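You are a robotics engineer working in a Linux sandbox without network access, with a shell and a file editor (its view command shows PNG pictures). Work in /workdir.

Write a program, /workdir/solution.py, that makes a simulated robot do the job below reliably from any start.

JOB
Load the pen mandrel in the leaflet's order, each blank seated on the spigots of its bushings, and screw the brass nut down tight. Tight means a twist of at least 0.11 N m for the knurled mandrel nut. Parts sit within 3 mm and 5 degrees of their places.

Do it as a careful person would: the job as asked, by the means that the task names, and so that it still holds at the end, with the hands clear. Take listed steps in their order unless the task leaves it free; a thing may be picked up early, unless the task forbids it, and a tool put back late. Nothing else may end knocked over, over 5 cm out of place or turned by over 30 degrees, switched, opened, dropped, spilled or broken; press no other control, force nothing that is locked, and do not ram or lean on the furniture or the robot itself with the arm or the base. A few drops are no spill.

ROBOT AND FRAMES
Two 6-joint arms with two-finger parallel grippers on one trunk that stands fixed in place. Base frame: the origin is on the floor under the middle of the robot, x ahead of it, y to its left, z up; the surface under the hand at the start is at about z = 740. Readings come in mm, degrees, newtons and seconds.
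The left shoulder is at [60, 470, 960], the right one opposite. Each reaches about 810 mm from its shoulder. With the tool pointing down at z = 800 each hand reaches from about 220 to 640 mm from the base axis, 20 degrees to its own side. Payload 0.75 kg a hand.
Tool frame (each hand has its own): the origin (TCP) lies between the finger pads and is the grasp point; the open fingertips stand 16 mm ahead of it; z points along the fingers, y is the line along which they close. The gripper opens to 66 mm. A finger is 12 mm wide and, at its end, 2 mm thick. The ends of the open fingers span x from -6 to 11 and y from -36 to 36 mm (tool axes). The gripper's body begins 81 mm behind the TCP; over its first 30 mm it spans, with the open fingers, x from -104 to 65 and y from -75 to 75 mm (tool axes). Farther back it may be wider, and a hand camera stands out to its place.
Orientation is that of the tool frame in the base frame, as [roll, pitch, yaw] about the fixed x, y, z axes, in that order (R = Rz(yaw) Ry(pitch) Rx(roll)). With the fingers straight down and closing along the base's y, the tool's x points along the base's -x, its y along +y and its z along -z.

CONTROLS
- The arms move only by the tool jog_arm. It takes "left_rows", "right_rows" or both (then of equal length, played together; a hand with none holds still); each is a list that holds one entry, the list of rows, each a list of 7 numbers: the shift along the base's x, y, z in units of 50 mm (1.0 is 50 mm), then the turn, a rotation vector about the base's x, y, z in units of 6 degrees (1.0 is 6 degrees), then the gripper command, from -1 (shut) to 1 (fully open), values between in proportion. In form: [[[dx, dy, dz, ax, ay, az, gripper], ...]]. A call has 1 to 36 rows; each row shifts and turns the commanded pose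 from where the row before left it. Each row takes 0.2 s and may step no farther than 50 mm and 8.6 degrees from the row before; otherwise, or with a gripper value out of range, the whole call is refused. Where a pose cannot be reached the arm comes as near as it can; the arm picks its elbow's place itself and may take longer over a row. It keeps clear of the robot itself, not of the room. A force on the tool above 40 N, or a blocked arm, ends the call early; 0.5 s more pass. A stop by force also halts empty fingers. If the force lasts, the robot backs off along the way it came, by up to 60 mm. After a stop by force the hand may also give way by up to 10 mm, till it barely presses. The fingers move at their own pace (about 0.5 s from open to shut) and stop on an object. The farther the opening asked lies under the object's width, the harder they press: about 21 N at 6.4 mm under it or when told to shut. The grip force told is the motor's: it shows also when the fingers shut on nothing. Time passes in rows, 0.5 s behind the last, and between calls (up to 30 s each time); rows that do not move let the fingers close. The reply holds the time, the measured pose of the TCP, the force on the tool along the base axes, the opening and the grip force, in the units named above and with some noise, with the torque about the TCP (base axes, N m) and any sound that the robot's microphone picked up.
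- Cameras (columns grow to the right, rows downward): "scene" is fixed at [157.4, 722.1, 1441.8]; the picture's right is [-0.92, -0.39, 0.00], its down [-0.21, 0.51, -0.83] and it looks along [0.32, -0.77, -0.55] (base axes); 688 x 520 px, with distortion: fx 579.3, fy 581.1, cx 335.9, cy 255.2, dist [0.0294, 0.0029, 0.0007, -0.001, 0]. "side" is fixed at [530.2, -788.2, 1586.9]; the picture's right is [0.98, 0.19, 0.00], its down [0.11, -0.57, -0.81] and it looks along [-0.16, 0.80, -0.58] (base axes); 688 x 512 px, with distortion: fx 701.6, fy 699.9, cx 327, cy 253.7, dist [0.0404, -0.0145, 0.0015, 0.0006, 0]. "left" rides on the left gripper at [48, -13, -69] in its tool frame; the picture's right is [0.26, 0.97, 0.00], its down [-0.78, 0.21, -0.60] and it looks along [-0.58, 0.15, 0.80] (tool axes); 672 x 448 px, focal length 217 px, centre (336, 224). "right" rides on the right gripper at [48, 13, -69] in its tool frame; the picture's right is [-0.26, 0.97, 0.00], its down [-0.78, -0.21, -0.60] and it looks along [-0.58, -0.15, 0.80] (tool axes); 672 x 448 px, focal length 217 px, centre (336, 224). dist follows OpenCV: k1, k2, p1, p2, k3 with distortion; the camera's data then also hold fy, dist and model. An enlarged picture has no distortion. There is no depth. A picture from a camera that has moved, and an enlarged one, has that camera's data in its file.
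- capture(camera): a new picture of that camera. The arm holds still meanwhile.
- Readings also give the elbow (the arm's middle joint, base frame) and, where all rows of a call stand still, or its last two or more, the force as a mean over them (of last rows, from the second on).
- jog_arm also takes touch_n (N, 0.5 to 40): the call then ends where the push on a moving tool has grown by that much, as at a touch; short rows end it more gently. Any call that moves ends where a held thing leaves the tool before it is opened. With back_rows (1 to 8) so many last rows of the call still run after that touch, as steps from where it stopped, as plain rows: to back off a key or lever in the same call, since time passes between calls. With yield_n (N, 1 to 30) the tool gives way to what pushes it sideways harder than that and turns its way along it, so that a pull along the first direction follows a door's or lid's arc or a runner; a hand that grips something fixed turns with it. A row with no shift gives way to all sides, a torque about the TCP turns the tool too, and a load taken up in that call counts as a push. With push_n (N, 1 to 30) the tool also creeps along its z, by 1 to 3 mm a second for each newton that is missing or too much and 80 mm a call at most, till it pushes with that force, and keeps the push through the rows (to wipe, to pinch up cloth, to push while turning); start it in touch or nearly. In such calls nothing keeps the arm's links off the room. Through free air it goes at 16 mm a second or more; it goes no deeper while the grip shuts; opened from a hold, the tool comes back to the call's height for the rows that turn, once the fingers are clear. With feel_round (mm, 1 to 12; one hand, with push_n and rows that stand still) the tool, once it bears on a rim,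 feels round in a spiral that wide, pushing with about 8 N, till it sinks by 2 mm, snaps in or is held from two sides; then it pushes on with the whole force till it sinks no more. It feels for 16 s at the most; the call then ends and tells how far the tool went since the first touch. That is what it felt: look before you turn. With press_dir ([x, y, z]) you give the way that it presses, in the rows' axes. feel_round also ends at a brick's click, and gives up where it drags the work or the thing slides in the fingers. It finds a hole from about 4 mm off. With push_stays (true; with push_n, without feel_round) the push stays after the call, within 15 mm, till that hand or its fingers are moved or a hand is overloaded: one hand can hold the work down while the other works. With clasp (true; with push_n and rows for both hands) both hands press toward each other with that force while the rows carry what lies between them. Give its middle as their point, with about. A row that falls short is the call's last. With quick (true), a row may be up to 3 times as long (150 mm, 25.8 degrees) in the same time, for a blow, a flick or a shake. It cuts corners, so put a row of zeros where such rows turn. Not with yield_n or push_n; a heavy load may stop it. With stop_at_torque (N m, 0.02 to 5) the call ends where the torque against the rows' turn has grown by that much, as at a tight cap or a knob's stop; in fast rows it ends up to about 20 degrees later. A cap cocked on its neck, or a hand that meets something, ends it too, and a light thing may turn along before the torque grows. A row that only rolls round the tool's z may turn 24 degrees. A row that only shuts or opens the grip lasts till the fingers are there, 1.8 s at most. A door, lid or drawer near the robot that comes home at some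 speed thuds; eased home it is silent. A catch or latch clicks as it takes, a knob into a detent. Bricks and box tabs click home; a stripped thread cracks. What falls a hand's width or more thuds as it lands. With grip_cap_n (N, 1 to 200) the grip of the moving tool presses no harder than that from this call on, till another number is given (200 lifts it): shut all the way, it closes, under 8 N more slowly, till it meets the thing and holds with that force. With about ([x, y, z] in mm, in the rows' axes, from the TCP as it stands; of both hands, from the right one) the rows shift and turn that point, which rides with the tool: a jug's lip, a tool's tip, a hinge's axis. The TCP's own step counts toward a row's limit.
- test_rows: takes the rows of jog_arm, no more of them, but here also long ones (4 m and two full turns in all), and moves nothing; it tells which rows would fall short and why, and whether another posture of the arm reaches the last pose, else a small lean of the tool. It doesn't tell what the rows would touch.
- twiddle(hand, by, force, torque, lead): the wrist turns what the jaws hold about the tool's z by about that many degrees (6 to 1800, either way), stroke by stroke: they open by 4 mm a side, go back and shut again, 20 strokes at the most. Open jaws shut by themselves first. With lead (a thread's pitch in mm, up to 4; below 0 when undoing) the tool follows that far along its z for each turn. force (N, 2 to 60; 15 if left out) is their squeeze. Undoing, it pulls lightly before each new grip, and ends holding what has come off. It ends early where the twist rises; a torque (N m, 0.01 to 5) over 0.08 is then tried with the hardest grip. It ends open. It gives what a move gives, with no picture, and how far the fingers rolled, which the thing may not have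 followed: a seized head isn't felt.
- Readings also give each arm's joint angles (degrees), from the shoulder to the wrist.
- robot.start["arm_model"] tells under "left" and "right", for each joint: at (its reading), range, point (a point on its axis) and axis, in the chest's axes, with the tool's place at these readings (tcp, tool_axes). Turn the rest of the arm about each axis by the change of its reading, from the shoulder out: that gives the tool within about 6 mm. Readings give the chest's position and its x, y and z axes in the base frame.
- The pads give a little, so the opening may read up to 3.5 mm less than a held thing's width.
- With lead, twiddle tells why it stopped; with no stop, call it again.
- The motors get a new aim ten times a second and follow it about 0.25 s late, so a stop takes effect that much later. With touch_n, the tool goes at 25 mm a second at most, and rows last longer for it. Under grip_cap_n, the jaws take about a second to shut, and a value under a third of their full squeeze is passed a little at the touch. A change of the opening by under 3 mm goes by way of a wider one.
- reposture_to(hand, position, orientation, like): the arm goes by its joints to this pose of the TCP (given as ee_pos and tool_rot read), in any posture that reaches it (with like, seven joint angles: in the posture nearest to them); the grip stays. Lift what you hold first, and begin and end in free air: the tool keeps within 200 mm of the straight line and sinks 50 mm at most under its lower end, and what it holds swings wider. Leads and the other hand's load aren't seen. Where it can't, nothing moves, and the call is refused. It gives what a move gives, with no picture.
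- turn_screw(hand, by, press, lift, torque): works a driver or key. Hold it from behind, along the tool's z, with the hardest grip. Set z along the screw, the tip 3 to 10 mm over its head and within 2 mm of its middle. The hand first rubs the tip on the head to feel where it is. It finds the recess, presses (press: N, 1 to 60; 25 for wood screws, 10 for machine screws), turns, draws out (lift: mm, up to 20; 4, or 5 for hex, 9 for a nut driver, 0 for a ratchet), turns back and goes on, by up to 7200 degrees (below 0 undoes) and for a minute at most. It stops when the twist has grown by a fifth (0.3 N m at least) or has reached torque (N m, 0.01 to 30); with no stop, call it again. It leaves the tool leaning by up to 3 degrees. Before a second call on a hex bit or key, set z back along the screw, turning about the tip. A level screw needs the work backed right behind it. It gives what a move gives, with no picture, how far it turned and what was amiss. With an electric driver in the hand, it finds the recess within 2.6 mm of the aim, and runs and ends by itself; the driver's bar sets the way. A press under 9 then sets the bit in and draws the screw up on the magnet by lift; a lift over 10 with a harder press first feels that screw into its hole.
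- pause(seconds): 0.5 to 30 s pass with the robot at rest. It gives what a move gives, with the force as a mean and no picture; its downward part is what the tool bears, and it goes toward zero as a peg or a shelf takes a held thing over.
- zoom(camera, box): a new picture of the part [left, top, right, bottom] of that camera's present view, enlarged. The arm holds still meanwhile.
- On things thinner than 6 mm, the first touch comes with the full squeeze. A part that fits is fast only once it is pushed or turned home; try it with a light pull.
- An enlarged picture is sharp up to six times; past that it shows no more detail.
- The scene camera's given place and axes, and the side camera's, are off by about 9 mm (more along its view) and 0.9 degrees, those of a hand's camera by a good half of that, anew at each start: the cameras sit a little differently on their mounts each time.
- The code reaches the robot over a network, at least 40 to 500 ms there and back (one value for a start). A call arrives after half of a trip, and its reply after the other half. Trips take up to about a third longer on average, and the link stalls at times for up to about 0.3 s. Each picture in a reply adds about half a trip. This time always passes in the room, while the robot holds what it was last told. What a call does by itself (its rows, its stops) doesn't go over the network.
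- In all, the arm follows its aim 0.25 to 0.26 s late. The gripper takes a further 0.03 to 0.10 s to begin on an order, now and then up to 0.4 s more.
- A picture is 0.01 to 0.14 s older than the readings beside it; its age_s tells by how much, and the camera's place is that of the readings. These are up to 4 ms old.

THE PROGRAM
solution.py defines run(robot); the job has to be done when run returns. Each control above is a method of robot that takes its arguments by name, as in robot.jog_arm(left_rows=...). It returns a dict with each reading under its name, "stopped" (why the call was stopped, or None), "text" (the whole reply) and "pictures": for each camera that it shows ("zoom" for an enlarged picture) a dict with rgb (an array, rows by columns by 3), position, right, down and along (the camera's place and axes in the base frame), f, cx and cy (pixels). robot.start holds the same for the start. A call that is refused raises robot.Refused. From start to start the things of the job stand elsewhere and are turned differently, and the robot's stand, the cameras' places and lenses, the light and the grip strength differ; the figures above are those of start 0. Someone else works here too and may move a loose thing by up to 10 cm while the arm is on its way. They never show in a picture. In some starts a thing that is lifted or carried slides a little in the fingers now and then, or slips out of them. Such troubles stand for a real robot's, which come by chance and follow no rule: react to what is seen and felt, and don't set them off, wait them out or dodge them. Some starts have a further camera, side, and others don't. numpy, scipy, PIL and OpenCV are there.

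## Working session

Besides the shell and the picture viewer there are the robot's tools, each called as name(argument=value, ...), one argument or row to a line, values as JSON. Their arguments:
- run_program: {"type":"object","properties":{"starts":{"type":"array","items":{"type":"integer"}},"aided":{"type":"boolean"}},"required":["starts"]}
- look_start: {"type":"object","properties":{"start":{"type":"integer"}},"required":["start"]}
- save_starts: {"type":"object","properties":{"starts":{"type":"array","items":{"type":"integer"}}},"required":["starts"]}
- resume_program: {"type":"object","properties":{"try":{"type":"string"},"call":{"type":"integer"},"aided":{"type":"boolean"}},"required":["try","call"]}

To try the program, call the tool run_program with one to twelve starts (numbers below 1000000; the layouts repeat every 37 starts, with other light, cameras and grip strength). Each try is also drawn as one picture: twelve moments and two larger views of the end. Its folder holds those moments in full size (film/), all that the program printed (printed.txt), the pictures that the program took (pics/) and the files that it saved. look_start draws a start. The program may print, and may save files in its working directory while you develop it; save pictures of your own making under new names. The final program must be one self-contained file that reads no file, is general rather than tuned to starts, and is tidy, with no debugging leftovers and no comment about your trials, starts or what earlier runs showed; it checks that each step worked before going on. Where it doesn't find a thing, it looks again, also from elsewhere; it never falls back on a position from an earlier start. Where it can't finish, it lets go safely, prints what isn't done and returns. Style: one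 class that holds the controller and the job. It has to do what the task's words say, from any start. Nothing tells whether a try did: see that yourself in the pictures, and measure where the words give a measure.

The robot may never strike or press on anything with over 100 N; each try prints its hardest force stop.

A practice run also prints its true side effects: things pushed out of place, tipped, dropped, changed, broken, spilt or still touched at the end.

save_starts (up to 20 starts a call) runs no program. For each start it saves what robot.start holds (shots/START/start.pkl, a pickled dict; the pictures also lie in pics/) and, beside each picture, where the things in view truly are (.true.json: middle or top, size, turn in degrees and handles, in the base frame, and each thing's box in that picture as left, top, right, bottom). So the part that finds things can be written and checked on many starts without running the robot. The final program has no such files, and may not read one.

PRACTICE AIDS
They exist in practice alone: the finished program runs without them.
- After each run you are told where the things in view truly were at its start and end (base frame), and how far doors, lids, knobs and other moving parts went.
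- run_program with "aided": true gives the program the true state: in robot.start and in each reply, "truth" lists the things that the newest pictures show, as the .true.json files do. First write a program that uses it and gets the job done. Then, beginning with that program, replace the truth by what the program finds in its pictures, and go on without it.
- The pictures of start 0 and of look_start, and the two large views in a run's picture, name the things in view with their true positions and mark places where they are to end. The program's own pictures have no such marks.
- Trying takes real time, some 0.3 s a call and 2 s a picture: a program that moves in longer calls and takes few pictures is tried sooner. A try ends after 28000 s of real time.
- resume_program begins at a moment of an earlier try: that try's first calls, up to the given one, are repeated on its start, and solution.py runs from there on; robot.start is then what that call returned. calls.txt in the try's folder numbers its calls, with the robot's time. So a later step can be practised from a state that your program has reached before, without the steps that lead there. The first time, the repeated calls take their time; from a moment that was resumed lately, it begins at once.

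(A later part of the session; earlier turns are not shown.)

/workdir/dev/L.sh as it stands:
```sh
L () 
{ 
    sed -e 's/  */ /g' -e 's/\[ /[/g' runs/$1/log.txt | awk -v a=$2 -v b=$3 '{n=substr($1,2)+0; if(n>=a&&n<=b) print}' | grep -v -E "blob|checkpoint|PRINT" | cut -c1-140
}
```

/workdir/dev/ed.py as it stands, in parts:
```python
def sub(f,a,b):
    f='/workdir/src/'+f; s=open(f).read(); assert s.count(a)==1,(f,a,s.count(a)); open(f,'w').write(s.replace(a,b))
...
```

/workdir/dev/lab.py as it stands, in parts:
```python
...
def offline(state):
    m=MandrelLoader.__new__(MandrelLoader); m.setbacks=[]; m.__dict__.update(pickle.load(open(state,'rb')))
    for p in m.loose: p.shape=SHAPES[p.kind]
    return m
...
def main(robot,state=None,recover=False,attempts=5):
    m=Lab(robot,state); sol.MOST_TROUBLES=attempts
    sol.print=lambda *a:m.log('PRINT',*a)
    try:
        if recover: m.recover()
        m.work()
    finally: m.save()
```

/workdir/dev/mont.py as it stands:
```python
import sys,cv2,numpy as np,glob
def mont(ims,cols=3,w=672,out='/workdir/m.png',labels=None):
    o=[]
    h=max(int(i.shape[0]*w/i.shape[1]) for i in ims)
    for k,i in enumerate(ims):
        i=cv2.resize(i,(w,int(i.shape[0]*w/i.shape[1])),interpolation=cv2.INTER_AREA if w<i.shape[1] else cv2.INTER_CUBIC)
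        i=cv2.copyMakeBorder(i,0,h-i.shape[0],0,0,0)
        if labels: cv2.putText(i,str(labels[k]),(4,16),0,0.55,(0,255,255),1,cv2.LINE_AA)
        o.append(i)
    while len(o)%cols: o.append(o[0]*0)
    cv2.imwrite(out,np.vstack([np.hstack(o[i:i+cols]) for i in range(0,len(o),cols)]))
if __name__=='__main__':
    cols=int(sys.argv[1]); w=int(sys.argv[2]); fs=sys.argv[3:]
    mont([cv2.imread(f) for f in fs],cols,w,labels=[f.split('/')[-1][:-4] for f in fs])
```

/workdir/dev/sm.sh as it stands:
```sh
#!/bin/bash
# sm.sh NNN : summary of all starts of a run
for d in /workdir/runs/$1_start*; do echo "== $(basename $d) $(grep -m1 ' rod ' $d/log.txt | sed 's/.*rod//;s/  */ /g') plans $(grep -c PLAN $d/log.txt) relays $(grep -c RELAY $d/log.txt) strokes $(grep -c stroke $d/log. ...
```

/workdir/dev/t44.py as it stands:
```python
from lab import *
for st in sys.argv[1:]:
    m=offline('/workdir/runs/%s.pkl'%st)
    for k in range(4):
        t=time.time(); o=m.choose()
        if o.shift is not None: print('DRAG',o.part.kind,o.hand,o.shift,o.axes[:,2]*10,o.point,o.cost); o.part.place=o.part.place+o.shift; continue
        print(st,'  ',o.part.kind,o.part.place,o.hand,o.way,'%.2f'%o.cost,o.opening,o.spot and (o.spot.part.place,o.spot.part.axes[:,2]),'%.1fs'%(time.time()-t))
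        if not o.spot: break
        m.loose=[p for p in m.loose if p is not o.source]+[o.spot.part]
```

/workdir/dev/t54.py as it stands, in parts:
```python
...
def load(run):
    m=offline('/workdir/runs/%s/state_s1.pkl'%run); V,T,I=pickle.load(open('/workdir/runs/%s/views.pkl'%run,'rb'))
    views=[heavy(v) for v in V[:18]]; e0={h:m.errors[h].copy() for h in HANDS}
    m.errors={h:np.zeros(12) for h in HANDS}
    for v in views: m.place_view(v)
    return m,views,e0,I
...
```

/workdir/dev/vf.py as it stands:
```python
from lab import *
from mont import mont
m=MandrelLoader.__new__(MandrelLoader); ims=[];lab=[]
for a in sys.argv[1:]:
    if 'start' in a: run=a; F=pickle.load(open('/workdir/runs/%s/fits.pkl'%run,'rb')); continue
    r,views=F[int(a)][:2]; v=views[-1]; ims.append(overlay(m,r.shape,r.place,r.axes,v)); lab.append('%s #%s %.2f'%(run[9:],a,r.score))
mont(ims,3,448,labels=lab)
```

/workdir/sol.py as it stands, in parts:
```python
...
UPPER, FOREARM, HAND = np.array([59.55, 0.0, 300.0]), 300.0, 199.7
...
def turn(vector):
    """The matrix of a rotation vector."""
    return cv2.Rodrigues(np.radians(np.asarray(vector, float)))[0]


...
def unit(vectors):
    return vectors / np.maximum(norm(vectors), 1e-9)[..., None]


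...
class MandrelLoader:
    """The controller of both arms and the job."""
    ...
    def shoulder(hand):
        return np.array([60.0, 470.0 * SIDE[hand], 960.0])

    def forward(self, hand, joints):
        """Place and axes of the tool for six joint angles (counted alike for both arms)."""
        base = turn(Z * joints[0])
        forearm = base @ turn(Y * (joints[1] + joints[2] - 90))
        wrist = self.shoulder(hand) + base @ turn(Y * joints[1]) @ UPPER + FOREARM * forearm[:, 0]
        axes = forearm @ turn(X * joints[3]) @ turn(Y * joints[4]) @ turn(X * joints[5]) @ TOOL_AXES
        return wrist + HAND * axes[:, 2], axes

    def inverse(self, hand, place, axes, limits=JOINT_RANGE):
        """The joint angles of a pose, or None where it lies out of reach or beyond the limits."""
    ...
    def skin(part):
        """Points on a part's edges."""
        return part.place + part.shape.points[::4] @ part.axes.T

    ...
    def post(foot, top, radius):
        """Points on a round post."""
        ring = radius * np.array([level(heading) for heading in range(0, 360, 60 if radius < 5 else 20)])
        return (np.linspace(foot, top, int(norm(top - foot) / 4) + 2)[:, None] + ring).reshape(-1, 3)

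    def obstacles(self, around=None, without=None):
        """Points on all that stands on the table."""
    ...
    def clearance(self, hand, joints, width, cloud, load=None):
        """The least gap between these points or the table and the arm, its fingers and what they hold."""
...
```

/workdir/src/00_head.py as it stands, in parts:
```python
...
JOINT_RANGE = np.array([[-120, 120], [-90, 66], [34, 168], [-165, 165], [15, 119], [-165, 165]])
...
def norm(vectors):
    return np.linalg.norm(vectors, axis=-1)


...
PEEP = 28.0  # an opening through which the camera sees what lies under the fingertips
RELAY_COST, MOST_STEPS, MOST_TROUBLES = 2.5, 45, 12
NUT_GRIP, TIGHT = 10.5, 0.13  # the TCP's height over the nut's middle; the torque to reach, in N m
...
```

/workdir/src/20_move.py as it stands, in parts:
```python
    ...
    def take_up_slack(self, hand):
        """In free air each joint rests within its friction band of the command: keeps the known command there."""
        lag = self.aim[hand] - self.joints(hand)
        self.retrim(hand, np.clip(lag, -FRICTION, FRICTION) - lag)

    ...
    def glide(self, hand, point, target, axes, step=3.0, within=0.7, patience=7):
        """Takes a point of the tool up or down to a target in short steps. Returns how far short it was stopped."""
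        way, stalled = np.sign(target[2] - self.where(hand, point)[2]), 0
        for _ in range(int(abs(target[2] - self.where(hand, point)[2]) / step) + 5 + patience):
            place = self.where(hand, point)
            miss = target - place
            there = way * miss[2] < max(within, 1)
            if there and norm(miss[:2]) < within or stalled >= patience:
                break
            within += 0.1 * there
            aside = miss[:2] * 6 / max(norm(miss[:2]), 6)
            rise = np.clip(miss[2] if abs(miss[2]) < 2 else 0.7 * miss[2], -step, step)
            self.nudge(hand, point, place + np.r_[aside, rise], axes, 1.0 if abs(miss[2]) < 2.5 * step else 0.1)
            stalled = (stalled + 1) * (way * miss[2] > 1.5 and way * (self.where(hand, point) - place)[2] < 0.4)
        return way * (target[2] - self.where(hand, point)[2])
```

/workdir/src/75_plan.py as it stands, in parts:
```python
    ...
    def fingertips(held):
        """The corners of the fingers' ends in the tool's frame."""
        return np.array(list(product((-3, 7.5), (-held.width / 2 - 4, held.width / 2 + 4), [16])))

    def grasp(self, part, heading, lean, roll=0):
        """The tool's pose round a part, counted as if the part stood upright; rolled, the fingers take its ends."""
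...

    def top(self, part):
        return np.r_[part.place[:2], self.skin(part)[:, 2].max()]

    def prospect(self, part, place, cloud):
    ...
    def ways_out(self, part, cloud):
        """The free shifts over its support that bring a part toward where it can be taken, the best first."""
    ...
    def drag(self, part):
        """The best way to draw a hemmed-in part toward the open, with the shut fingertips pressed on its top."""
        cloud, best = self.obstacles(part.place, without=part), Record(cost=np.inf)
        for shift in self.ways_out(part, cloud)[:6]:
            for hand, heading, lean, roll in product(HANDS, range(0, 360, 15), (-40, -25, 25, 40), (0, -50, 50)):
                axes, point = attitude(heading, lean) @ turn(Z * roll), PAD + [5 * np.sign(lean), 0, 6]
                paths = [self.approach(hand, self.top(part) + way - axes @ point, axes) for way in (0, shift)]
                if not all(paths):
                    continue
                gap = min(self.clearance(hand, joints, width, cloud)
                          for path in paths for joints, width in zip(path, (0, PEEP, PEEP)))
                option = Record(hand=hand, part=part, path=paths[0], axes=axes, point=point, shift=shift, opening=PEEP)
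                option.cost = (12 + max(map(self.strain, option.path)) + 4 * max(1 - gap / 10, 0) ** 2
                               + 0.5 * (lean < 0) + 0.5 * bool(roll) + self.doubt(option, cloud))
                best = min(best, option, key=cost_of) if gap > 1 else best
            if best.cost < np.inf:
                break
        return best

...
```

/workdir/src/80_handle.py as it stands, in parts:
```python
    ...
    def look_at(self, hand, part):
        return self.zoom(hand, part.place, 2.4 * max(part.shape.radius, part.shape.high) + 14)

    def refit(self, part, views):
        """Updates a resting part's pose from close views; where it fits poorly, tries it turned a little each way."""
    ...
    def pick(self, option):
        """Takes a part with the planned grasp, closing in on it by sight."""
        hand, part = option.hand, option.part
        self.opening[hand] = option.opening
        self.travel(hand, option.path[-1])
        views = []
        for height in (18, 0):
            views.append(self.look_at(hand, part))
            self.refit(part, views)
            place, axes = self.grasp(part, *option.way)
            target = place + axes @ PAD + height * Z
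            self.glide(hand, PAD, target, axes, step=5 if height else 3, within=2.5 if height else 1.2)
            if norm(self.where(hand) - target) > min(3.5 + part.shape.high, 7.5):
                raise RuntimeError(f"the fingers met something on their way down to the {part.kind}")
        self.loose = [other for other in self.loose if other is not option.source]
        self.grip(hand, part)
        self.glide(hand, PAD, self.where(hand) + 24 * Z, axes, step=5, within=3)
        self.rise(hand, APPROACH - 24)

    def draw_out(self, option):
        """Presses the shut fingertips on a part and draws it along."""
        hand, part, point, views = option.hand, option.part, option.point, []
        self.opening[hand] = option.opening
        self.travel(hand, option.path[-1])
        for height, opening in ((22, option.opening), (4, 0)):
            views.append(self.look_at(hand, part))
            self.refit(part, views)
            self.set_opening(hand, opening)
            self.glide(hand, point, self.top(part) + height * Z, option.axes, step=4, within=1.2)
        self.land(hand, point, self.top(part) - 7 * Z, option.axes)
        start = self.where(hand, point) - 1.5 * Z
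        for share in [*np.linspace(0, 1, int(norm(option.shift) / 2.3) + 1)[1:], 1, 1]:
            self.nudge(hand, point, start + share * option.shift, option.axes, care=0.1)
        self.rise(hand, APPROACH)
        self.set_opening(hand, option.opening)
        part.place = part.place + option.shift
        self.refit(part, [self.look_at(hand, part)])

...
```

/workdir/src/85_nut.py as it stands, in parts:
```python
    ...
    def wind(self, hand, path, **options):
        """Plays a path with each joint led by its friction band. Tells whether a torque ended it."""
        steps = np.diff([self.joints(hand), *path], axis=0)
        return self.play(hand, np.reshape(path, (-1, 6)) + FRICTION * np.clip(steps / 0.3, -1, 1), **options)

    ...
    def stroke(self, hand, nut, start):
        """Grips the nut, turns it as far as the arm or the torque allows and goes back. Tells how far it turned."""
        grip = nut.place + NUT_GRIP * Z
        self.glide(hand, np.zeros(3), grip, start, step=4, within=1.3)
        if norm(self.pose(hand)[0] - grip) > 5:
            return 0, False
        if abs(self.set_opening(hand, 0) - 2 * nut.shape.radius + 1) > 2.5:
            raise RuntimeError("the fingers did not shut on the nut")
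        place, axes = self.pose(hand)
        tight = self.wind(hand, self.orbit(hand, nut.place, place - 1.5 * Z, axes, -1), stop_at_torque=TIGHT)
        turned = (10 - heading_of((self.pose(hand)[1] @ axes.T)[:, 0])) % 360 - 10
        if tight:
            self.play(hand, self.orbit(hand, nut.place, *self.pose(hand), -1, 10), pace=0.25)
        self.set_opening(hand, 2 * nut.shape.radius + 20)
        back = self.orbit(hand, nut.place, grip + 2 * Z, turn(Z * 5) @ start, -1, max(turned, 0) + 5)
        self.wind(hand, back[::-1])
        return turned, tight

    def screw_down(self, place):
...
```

```bash
cd /workdir/dev && python3 vf.py 042_start243 1 3 7 9 12 18 22 28 30 && ls ../runs/042_start243 | head -30 | tr '\n' ' '; grep leant ../runs/042_start243/log.txt | tail -3; grep -c leant ../runs/042_start243/log.txt
```

```text
calls.txt film film.png fits.pkl log.txt pics printed.txt solution.py state_p0.pkl state_s1.pkl state_s2.pkl state_s3.pkl state_s4.pkl state_s5.pkl state_s6.pkl state_t118.pkl state_t297.pkl state_t444.pkl state_t590.pkl state_t739.pkl state_t884.pkl views.pkl [297 507] SAYS jog_arm ['the left forearm leant on something, up to 19 N']
[298 508] SAYS jog_arm ['the left forearm leant on something, up to 19 N']
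[299 510] SAYS jog_arm ['the left forearm leant on something, up to 19 N']
14
```

View /workdir/m.png

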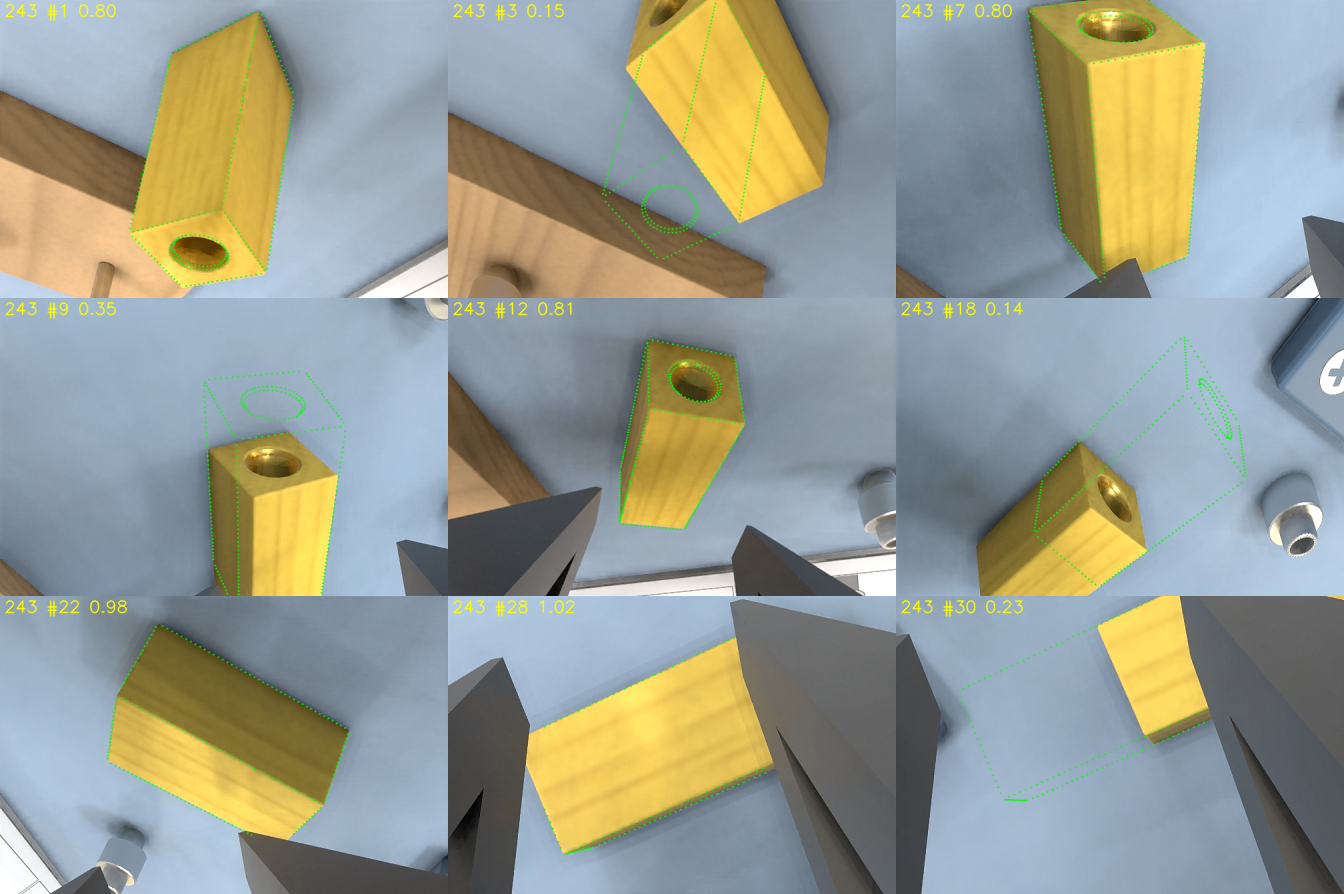

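View /workdir/runs/042_start243/film.png

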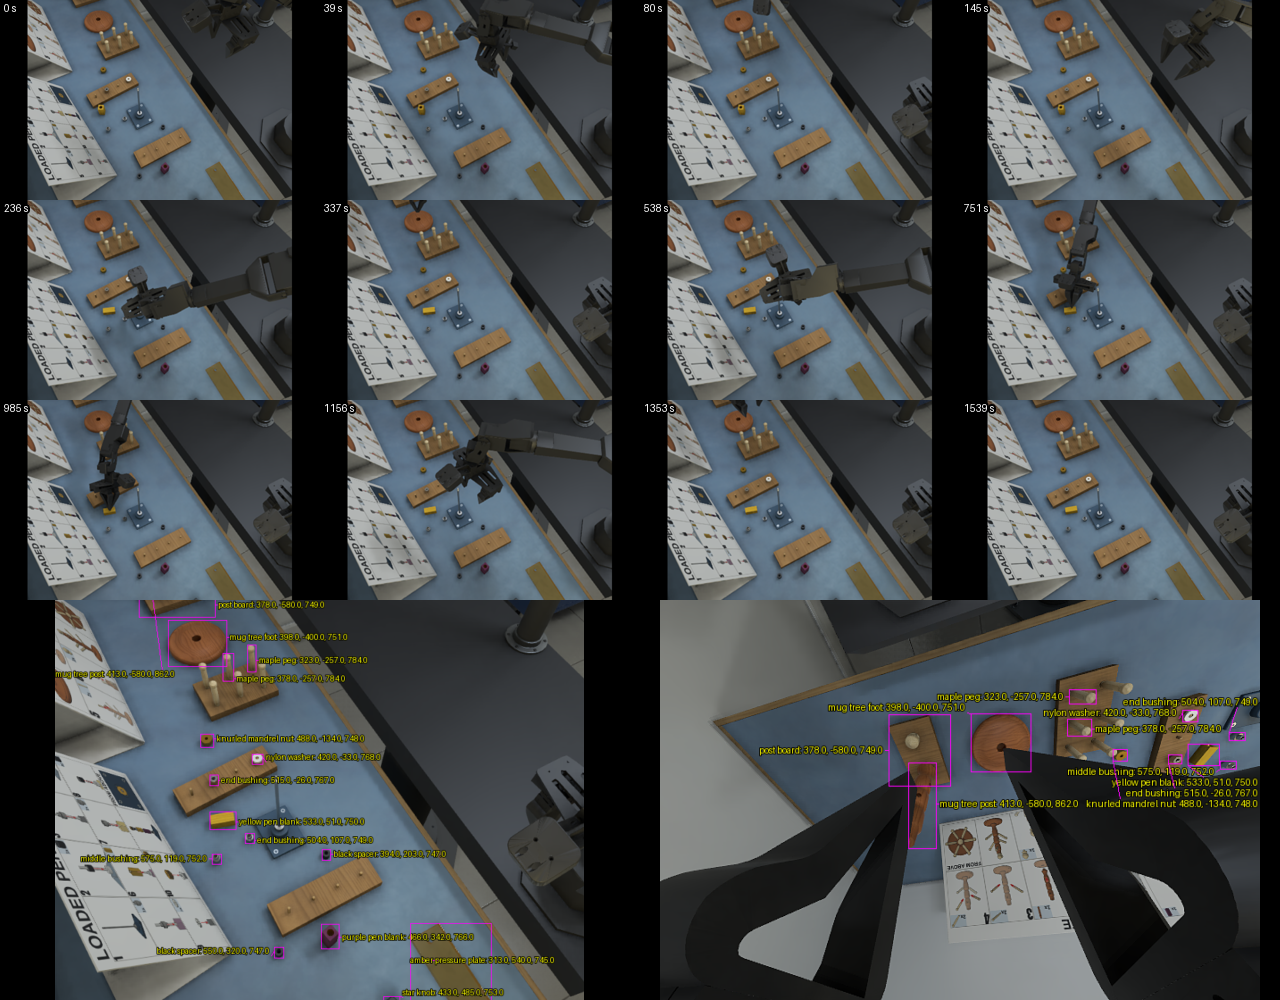

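```bash
cd /workdir/dev && python3 - <<'E' | cut -c1-190
from lab import *
m=offline('/workdir/runs/042_start243/state_t297.pkl')
v,T,_=pickle.load(open('/workdir/runs/042_start243/views.pkl','rb'))
rod=m.post(m.mandrel.collar,m.mandrel.tip,3)
for t in T:
    if 275<=t['n']<=297 and t['n']%2:
        aim,q,w,F,M,wd=t['left']; place,axes=m.forward('left',q); wrist=place-HAND*axes[:,2]; elbow=m.shoulder('left')+turn(Z*q[0])@turn(Y*q[1])@UPPER
        u=unit(elbow-wrist); d=m.mandrel.tip-wrist
        print(t['n'],'gap %.1f'%m.clearance('left',q,wd,rod),'along %.0f'%(d@u),'off',d-(d@u)*u,'q',q,'F',F)
E
grep -l leant ../runs/0[34]*/log.txt
```

```text
275 gap 4.5 along 26 off [ 31.7  43.8 -26.3] q [-47.7  56.6  56.3  28.7  47.  -40.9] F [-6.8, 6.4, 2.5]
277 gap -6.4 along 25 off [ 18.5  33.1 -26.1] q [-45.9  56.7  56.1  23.8  44.7 -42.1] F [-7.2, 8.0, 1.4]
279 gap -15.5 along 25 off [ 13.6  26.8 -21.4] q [-45.1  56.8  57.   21.6  40.6 -40.8] F [2.0, -2.7, 1.2]
281 gap -22.7 along 24 off [ 12.3  22.6 -15.2] q [-44.7  56.7  58.4  20.9  38.3 -38.8] F [3.1, -4.4, 0.3]
283 gap -25.2 along 28 off [ 13.5  21.2 -11.3] q [-44.7  57.8  57.3  20.5  38.8 -37.7] F [-8.5, 7.5, 2.7]
285 gap -25.8 along 29 off [ 13.8  20.8 -10.2] q [-44.6  58.1  57.2  20.7  38.2 -38.1] F [-2.0, 2.1, 2.5]
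287 gap -25.8 along 29 off [14.1 20.8 -9.8] q [-44.7  58.1  57.2  21.   38.5 -38.2] F [-6.8, 6.8, 5.3]
289 gap -25.4 along 30 off [14.3 21.1 -9.9] q [-44.7  58.3  56.8  20.9  38.6 -37.8] F [-3.4, 2.6, 5.9]
291 gap -24.7 along 32 off [15.2 21.6 -9.5] q [-44.8  58.8  56.   20.9  39.7 -38.4] F [-6.2, 6.0, 6.0]
293 gap -25.1 along 32 off [15.  21.3 -9.5] q [-44.8  58.8  56.1  20.5  40.1 -38.1] F [-1.7, 0.3, 3.2]
295 gap -24.8 along 31 off [15.4 21.5 -9.1] q [-44.8  58.6  56.5  21.2  38.8 -38.2] F [10.3, -10.6, 3.5]
297 gap -23.9 along 30 off [16.4 22.3 -8.7] q [-45.   58.2  57.3  21.8  38.2 -38.6] F [12.2, -12.3, 9.3]
../runs/040_start27/log.txt
../runs/042_start243/log.txt
```

```bash
cd /workdir/dev && python3 - <<'E'
from ed import *
sub('85_nut.py','''        self.wind(hand, back[::-1])
''','''        self.wind(hand, back[::-1])
        self.take_up_slack(hand)
''')
sub('20_move.py','''            if there and norm(miss[:2]) < within or stalled >= patience:
''','''            if there and norm(miss[:2]) < within or stalled >= patience or way < 0 and "leant" in self.reading["text"]:
''')
sub('75_plan.py','''    def top(self, part):
        return np.r_[part.place[:2], self.skin(part)[:, 2].max()]
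''','''    def catch(self, part, shift):
        """Where the fingertips get a hold on a part to draw it along: in its bore, or behind it if it lies."""
        spokes, way = self.skin(part) - part.place, unit(shift)
        behind = 4 - (spokes @ way)[np.abs(spokes @ np.cross(Z, way)) < 8].min()
        return part.place + spokes[:, 2].max() * Z - way * behind * (abs(part.axes[2, 2]) < 0.7)
''')
sub('75_plan.py','''        for shift in self.ways_out(part, cloud)[:6]:
''','''        for shift in self.ways_out(part, cloud)[:6]:
            catch = self.catch(part, shift)
''')
sub('75_plan.py','self.top(part) + way - axes @ point','catch + way - axes @ point')
sub('75_plan.py','with the shut fingertips pressed on its top.','with the shut fingertips.')
sub('80_handle.py','''        """Presses the shut fingertips on a part and draws it along."""
        hand, part, point, views = option.hand, option.part, option.point, []
''','''        """Sets the shut fingertips on a part and draws it along."""
        hand, part, point, shift, views = option.hand, option.part, option.point, option.shift, []
''')
sub('80_handle.py','self.top(part) + height * Z','self.catch(part, shift) + height * Z')
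sub('80_handle.py','self.top(part) - 7 * Z','self.catch(part, shift) - 7 * Z')
sub('80_handle.py','int(norm(option.shift) / 2.3)','int(norm(shift) / 2.3)')
sub('80_handle.py','start + share * option.shift','start + share * shift')
sub('80_handle.py','part.place + option.shift','part.place + shift')
sub('80_handle.py','''        views = []
        for height in (18, 0):
            views.append(self.look_at(hand, part))
            self.refit(part, views)
            place, axes = self.grasp(part, *option.way)
''','''        views, cloud = [], self.obstacles(part.place, without=option.source)
        for height in (18, 0):
            views.append(self.look_at(hand, part))
            self.refit(part, views)
            place, axes = self.grasp(part, *option.way)
            joints = self.inverse(hand, place, axes, JOINT_RANGE + [-10, 10])
            if joints is None or self.clearance(hand, joints, option.opening, cloud) < -8:
                raise RuntimeError(f"the {part.kind} lies where the planned grasp is not clear")
''')
sub('00_head.py','2.5, 45, 12','2.5, 60, 20')
E
cd .. && python3 build.py && awk 'length>120{print FILENAME": "FNR": "length}' src/*.py; cd dev; python3 t44.py 042_start243/state_s2 042_start243/state_s5 | cut -c1-170; sed -n 1,4p ../runs/042_start243/calls.txt | cut -c1-150;  sed -n 218,223p ../runs/042_start243/calls.txt | cut -c1-120
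```

```text
DRAG yellow blank left [-32.   0.   0.] [ 6.4  0.  -7.7] [ 7.  0. 16.] 16.254291344440073
042_start243/state_s2    spacer [556.6 317.2 746.1] left (270, 40, 0) 1.12 31.0 None 2.8s
DRAG yellow blank right [-16.   27.7   0. ] [ 4.5  4.5 -7.7] [-3.  0. 16.] 14.062862273932987
042_start243/state_s5    spacer [556.7 317.4 746.4] left (270, 40, 0) 1.12 31.0 None 2.9s
1 2.6 s jog_arm
2 3.5 s jog_arm
3 6.3 s jog_arm
4 6.5 s capture
218 381.9 s zoom
219 382.1 s zoom
220 410.9 s jog_arm
221 416.8 s jog_arm
222 416.9 s zoom
223 418.0 s jog_arm
```

```bash
cd /workdir && cp solution.py dev/stub.py && cat > solution.py <<'E'
import sys; sys.path[:0]=['/workdir','/workdir/dev']
def run(robot):
    import lab; lab.main(robot, state='/workdir/runs/042_start243/state_s2.pkl', attempts=6)
E
```

```text
(no output)
```

resume_program(
  try="042_start243",
  call=219,
)

```text
start 243: the program ran to its end; ended at 1537 s after 910 calls; force stops 0; side effects: none; picture: runs/043_start243/film.png
truly, at the start (base frame, mm): black spacer middle [550.0, 320.0, 747.0], turned 170.0 degrees; end bushing middle [504.0, 107.0, 749.0], turned 105.0 degrees; purple pen blank middle [466.0, 342.0, 766.0], turned -168.0 degrees; middle bushing middle [575.0, 119.0, 752.0], turned -110.0 degrees; yellow pen blank middle [566.0, 40.0, 762.0], turned -120.0 degrees; end bushing middle [515.0, -26.0, 767.0], turned -86.0 degrees; black spacer middle [394.0, 203.0, 747.0], turned -109.0 degrees; nylon washer middle [420.0, -33.0, 768.0], turned -86.0 degrees; knurled mandrel nut middle [488.0, -134.0, 748.0], turned 21.0 degrees; mug tree post middle [413.0, -580.0, 862.0], turned -90.0 degrees; maple peg middle [323.0, -257.0, 784.0], turned -90.0 degrees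; mug tree foot middle [398.0, -400.0, 751.0], turned -90.0 degrees; maple peg middle [378.0, -257.0, 784.0], turned -90.0 degrees; post board middle [378.0, -580.0, 749.0], turned -90.0 degrees; maple peg middle [433.0, -257.0, 784.0], turned -90.0 degrees; left peg board middle [433.0, 270.0, 760.0], turned -90.0 degrees
truly, at the end (base frame, mm): black spacer middle [448.0, 120.0, 777.0], turned -91.0 degrees; end bushing middle [448.0, 120.0, 793.0], turned -150.0 degrees; purple pen blank middle [448.0, 120.0, 821.0], turned -91.0 degrees; middle bushing middle [448.0, 120.0, 852.0], turned -122.0 degrees; yellow pen blank middle [449.0, 120.0, 880.0], turned 92.0 degrees; end bushing middle [448.0, 120.0, 904.0], turned -144.0 degrees; black spacer middle [448.0, 120.0, 920.0], turned -41.0 degrees; nylon washer middle [448.0, 120.0, 929.0], turned -35.0 degrees; knurled mandrel nut middle [448.0, 120.0, 940.0], turned -55.0 degrees; mug tree post middle [413.0, -580.0, 862.0], turned -90.0 degrees; maple peg middle [323.0, -257.0, 784.0], turned -90.0 degrees; amber pressure plate middle [313.0, 540.0, 745.0], turned -90.0 degrees; mug tree foot middle [398.0, -400.0, 751.0], turned -90.0 degrees; post board middle [378.0, -580.0, 749.0], turned -90.0 degrees; maple peg middle [378.0, -257.0, 784.0], turned -90.0 degrees; star knob middle [433.0, 485.0, 753.0], turned -90.0 degrees
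```

```bash
cd /workdir && . dev/L.sh; bash dev/sm.sh 043 | cut -c1-150; L 043_start243 0 300 | head -24; grep PLAN runs/043_start243/log.txt | cut -c1-100 | head -14; L 043_start243 850 1000 | grep -v "fit#\|SAYS" | head -24
```

```text
== 043_start243  plans 12 relays 2 strokes 12  left 0.00  [1129 1537] cpu 87.01
[1129 1537] PRINT The mandrel is loaded and the nut is tight.
[222 384] PLAN yellow blank left [-32. 0. 0.] 16.25 DRAG up-0.0
[224 397] fit#0 refit 1 sc 1.04 sz0.1 d [-0.1 0.1 1. ] tilt89.9 tool [54.5 -47.1 50.9]
[233 406] glide 8 err [-0.3 0.7 0.9] tilt0.6
[234 406] fit#1 refit 2 sc 0.87 sz0.2 d [0.6 -0.1 -0.7] tilt89.5 tool [33.5 -33.2 23.9]
[241 414] glide 6 err [0.1 -0.6 0.5] tilt0.6
[249 423] glide 8 err [1.8 -0.9 7.3] tilt1.1
[267 439] fit#2 refit 1 sc 0.71 sz0.0 d [-0.2 1. -0.2] tilt89.9 tool [34.2 -36.4 33.5]
[267 439] PLAN spacer left (270, 40, 0) 1.12 up1.0
[269 448] fit#3 refit 1 sc 0.78 sz0.0 d [-0.5 -0.2 1. ] tilt0.4 tool [40.9 -4.2 57.3]
[276 454] glide 7 err [0.5 0.1 1.8] tilt1.2
[277 454] fit#4 refit 2 sc 0.78 sz0.1 d [0.1 -0.2 -0.4] tilt0.2 tool [16.5 -0.5 28.3]
[284 461] glide 7 err [-0.7 0.5 0.8] tilt1.4
[292 468] glide 7 err [0.5 0. -1.7] tilt0.7
[295 476] fit#5 look_in_hand 1 sc 0.91 sz-0.2 d [1.8 0.5 -0. ] tilt0.8 tool [2.7 0.1 14.5]
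[296 476] fit#6 see_tip 1 sc 0.86 sz-0.3 d [0.7 0.3 -3. ] tilt0.0 tool [33.8 1.5 50. ]
[222 384] PLAN yellow blank left [-32.   0.   0.] 16.25 DRAG up-0.0
[267 439] PLAN spacer left (270, 40, 0) 1.12  up1.0
[333 510] PLAN end bushing left (255, 40, 0) 2.41  up1.0
[407 591] PLAN purple blank left (270, 30, 0) 0.03  up1.0
[483 669] PLAN middle bushing left (315, 22, 0) 0.29  up1.0
[556 740] PLAN yellow blank right (40, 90, 90) 19.73 RELAY up0.0
[613 806] PLAN yellow blank left (0, 50, 0) 0.66  up0.0
[681 884] PLAN end bushing left (330, 35, 0) 1.10  up1.0
[741 944] PLAN spacer left (255, 8, 0) 0.05  up1.0
[810 1009] PLAN washer left (270, 22, 0) 0.21  up1.0
[875 1072] PLAN nut right (0, 0, 0) 2.90 RELAY up1.0
[923 1128] PLAN nut left (0, 8, 0) 0.40  up1.0
[850 1051] glide 6 err [-0.3 0.1 0.1] tilt0.9
[858 1058] glide 6 err [-0.2 0.1 0.4] tilt0.9
[862 1061] glide 4 err [-0.2 0.3 1.9] tilt0.7
[862 1061] feel True 10 err [-0.2 0.3 -6.1] stall 0 F [3.3, -2.5, 2.1] rimz 939.36
[862 1061] glide 0 err [0. 0. -2.9] tilt0.4
[865 1063] glide 3 err [-0.3 0.7 -0.9] tilt0.9
[872 1069] glide 7 err [-0.1 0.5 0.9] tilt0.5
[872 1069] feel True 10 err [-0.1 0.5 -5.6] stall 2 -1.29 F [1.8, -1.4, 2.3] rimz 933.22
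[875 1072] PLAN nut right (0, 0, 0) 2.90 RELAY up1.0
[886 1092] glide 8 err [-1.3 -1.2 1. ] tilt0.8
[894 1099] glide 7 err [-0.3 -0.1 -1.1] tilt1.0
[902 1106] glide 7 err [0.3 -0.1 -0.3] tilt0.4
[912 1117] glide 8 err [-1.1 0.3 1.9] tilt0.7
[921 1125] glide 9 err [0.3 0.8 6.6] tilt0.2
[923 1128] PLAN nut left (0, 8, 0) 0.40 up1.0
[935 1148] glide 9 err [0.4 -0.2 1.5] tilt0.8
[942 1154] glide 6 err [-0.4 0.4 0.1] tilt1.0
[950 1162] glide 7 err [1.2 -0.5 -1.4] tilt0.6
[960 1173] glide 6 err [0.3 0.4 -0.3] tilt0.9
[978 1188] glide 16 err [0.6 -0.5 -0.5] tilt1.2
[984 1193] glide 6 err [-0. -0.3 4.9] tilt1.0
[985 1194] glide 1 err [-1.2 1.1 -1.6] tilt1.0
[987 1195] glide 2 err [0.5 -0.8 -0.3] tilt0.7
[993 1200] glide 6 err [0.2 0.1 2.5] tilt0.6
```

```bash
cd /workdir; ls shots | tr '\n' ' '; grep -c . printed.txt 2>/dev/null; ls runs/042_start222/pics | head -8; cat runs/042_start222/printed.txt | head
```

```text
0 1 10 11 12 13 14 15 16 17 18 19 2 20 21 22 23 24 25 26 27 28 29 3 30 31 32 33 34 35 36 4 5 6 7 8 9 000_left.json
000_left.png
000_right.json
000_right.png
000_scene.json
000_scene.png
000_side.json
000_side.png
```

```bash
cd /workdir/dev && python3 - <<'E'
from lab import *
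from mont import mont
m=MandrelLoader.__new__(MandrelLoader); ims=[]; labs=[]
import glob
for run in ('042_start222','042_start240','042_start239','042_start253','042_start226','042_start247'):
    st=offline('/workdir/runs/%s/state_s1.pkl'%run)
    im=cv2.imread('/workdir/runs/%s/pics/000_scene.png'%run)
    ims.append(cv2.resize(im[60:520,0:345],None,fx=1.3,fy=1.3,interpolation=cv2.INTER_CUBIC)); labs.append(run)
cv2.imwrite('/workdir/m.png',np.vstack([np.hstack(ims[:3]),np.hstack(ims[3:])]))
E
```

```text
(no output)
```

View /workdir/m.png

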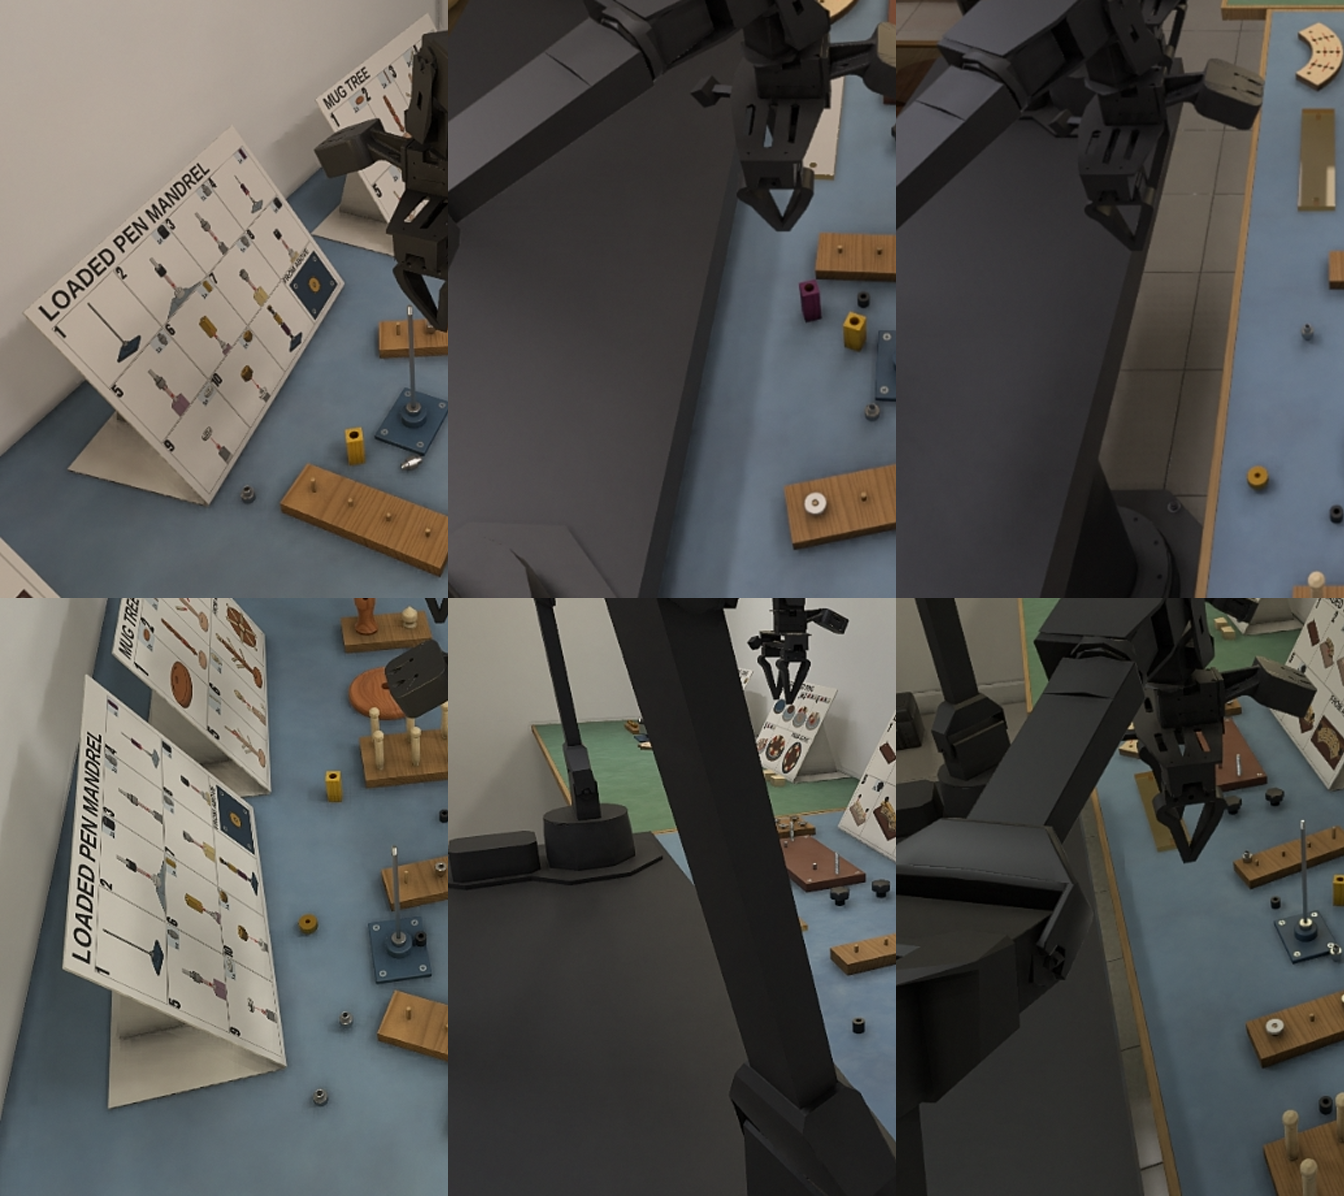

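```bash
cd /workdir && cp sol.py solution.py && grep -n -E "open\(|pickle|import|truth" solution.py | head; cp sol.py dev/sol_044.py
```

```text
6:from itertools import product
7:from types import SimpleNamespace as Record
9:import cv2
10:import numpy as np
11:from scipy import ndimage, optimize, spatial
12:from scipy.spatial.transform import Rotation
```

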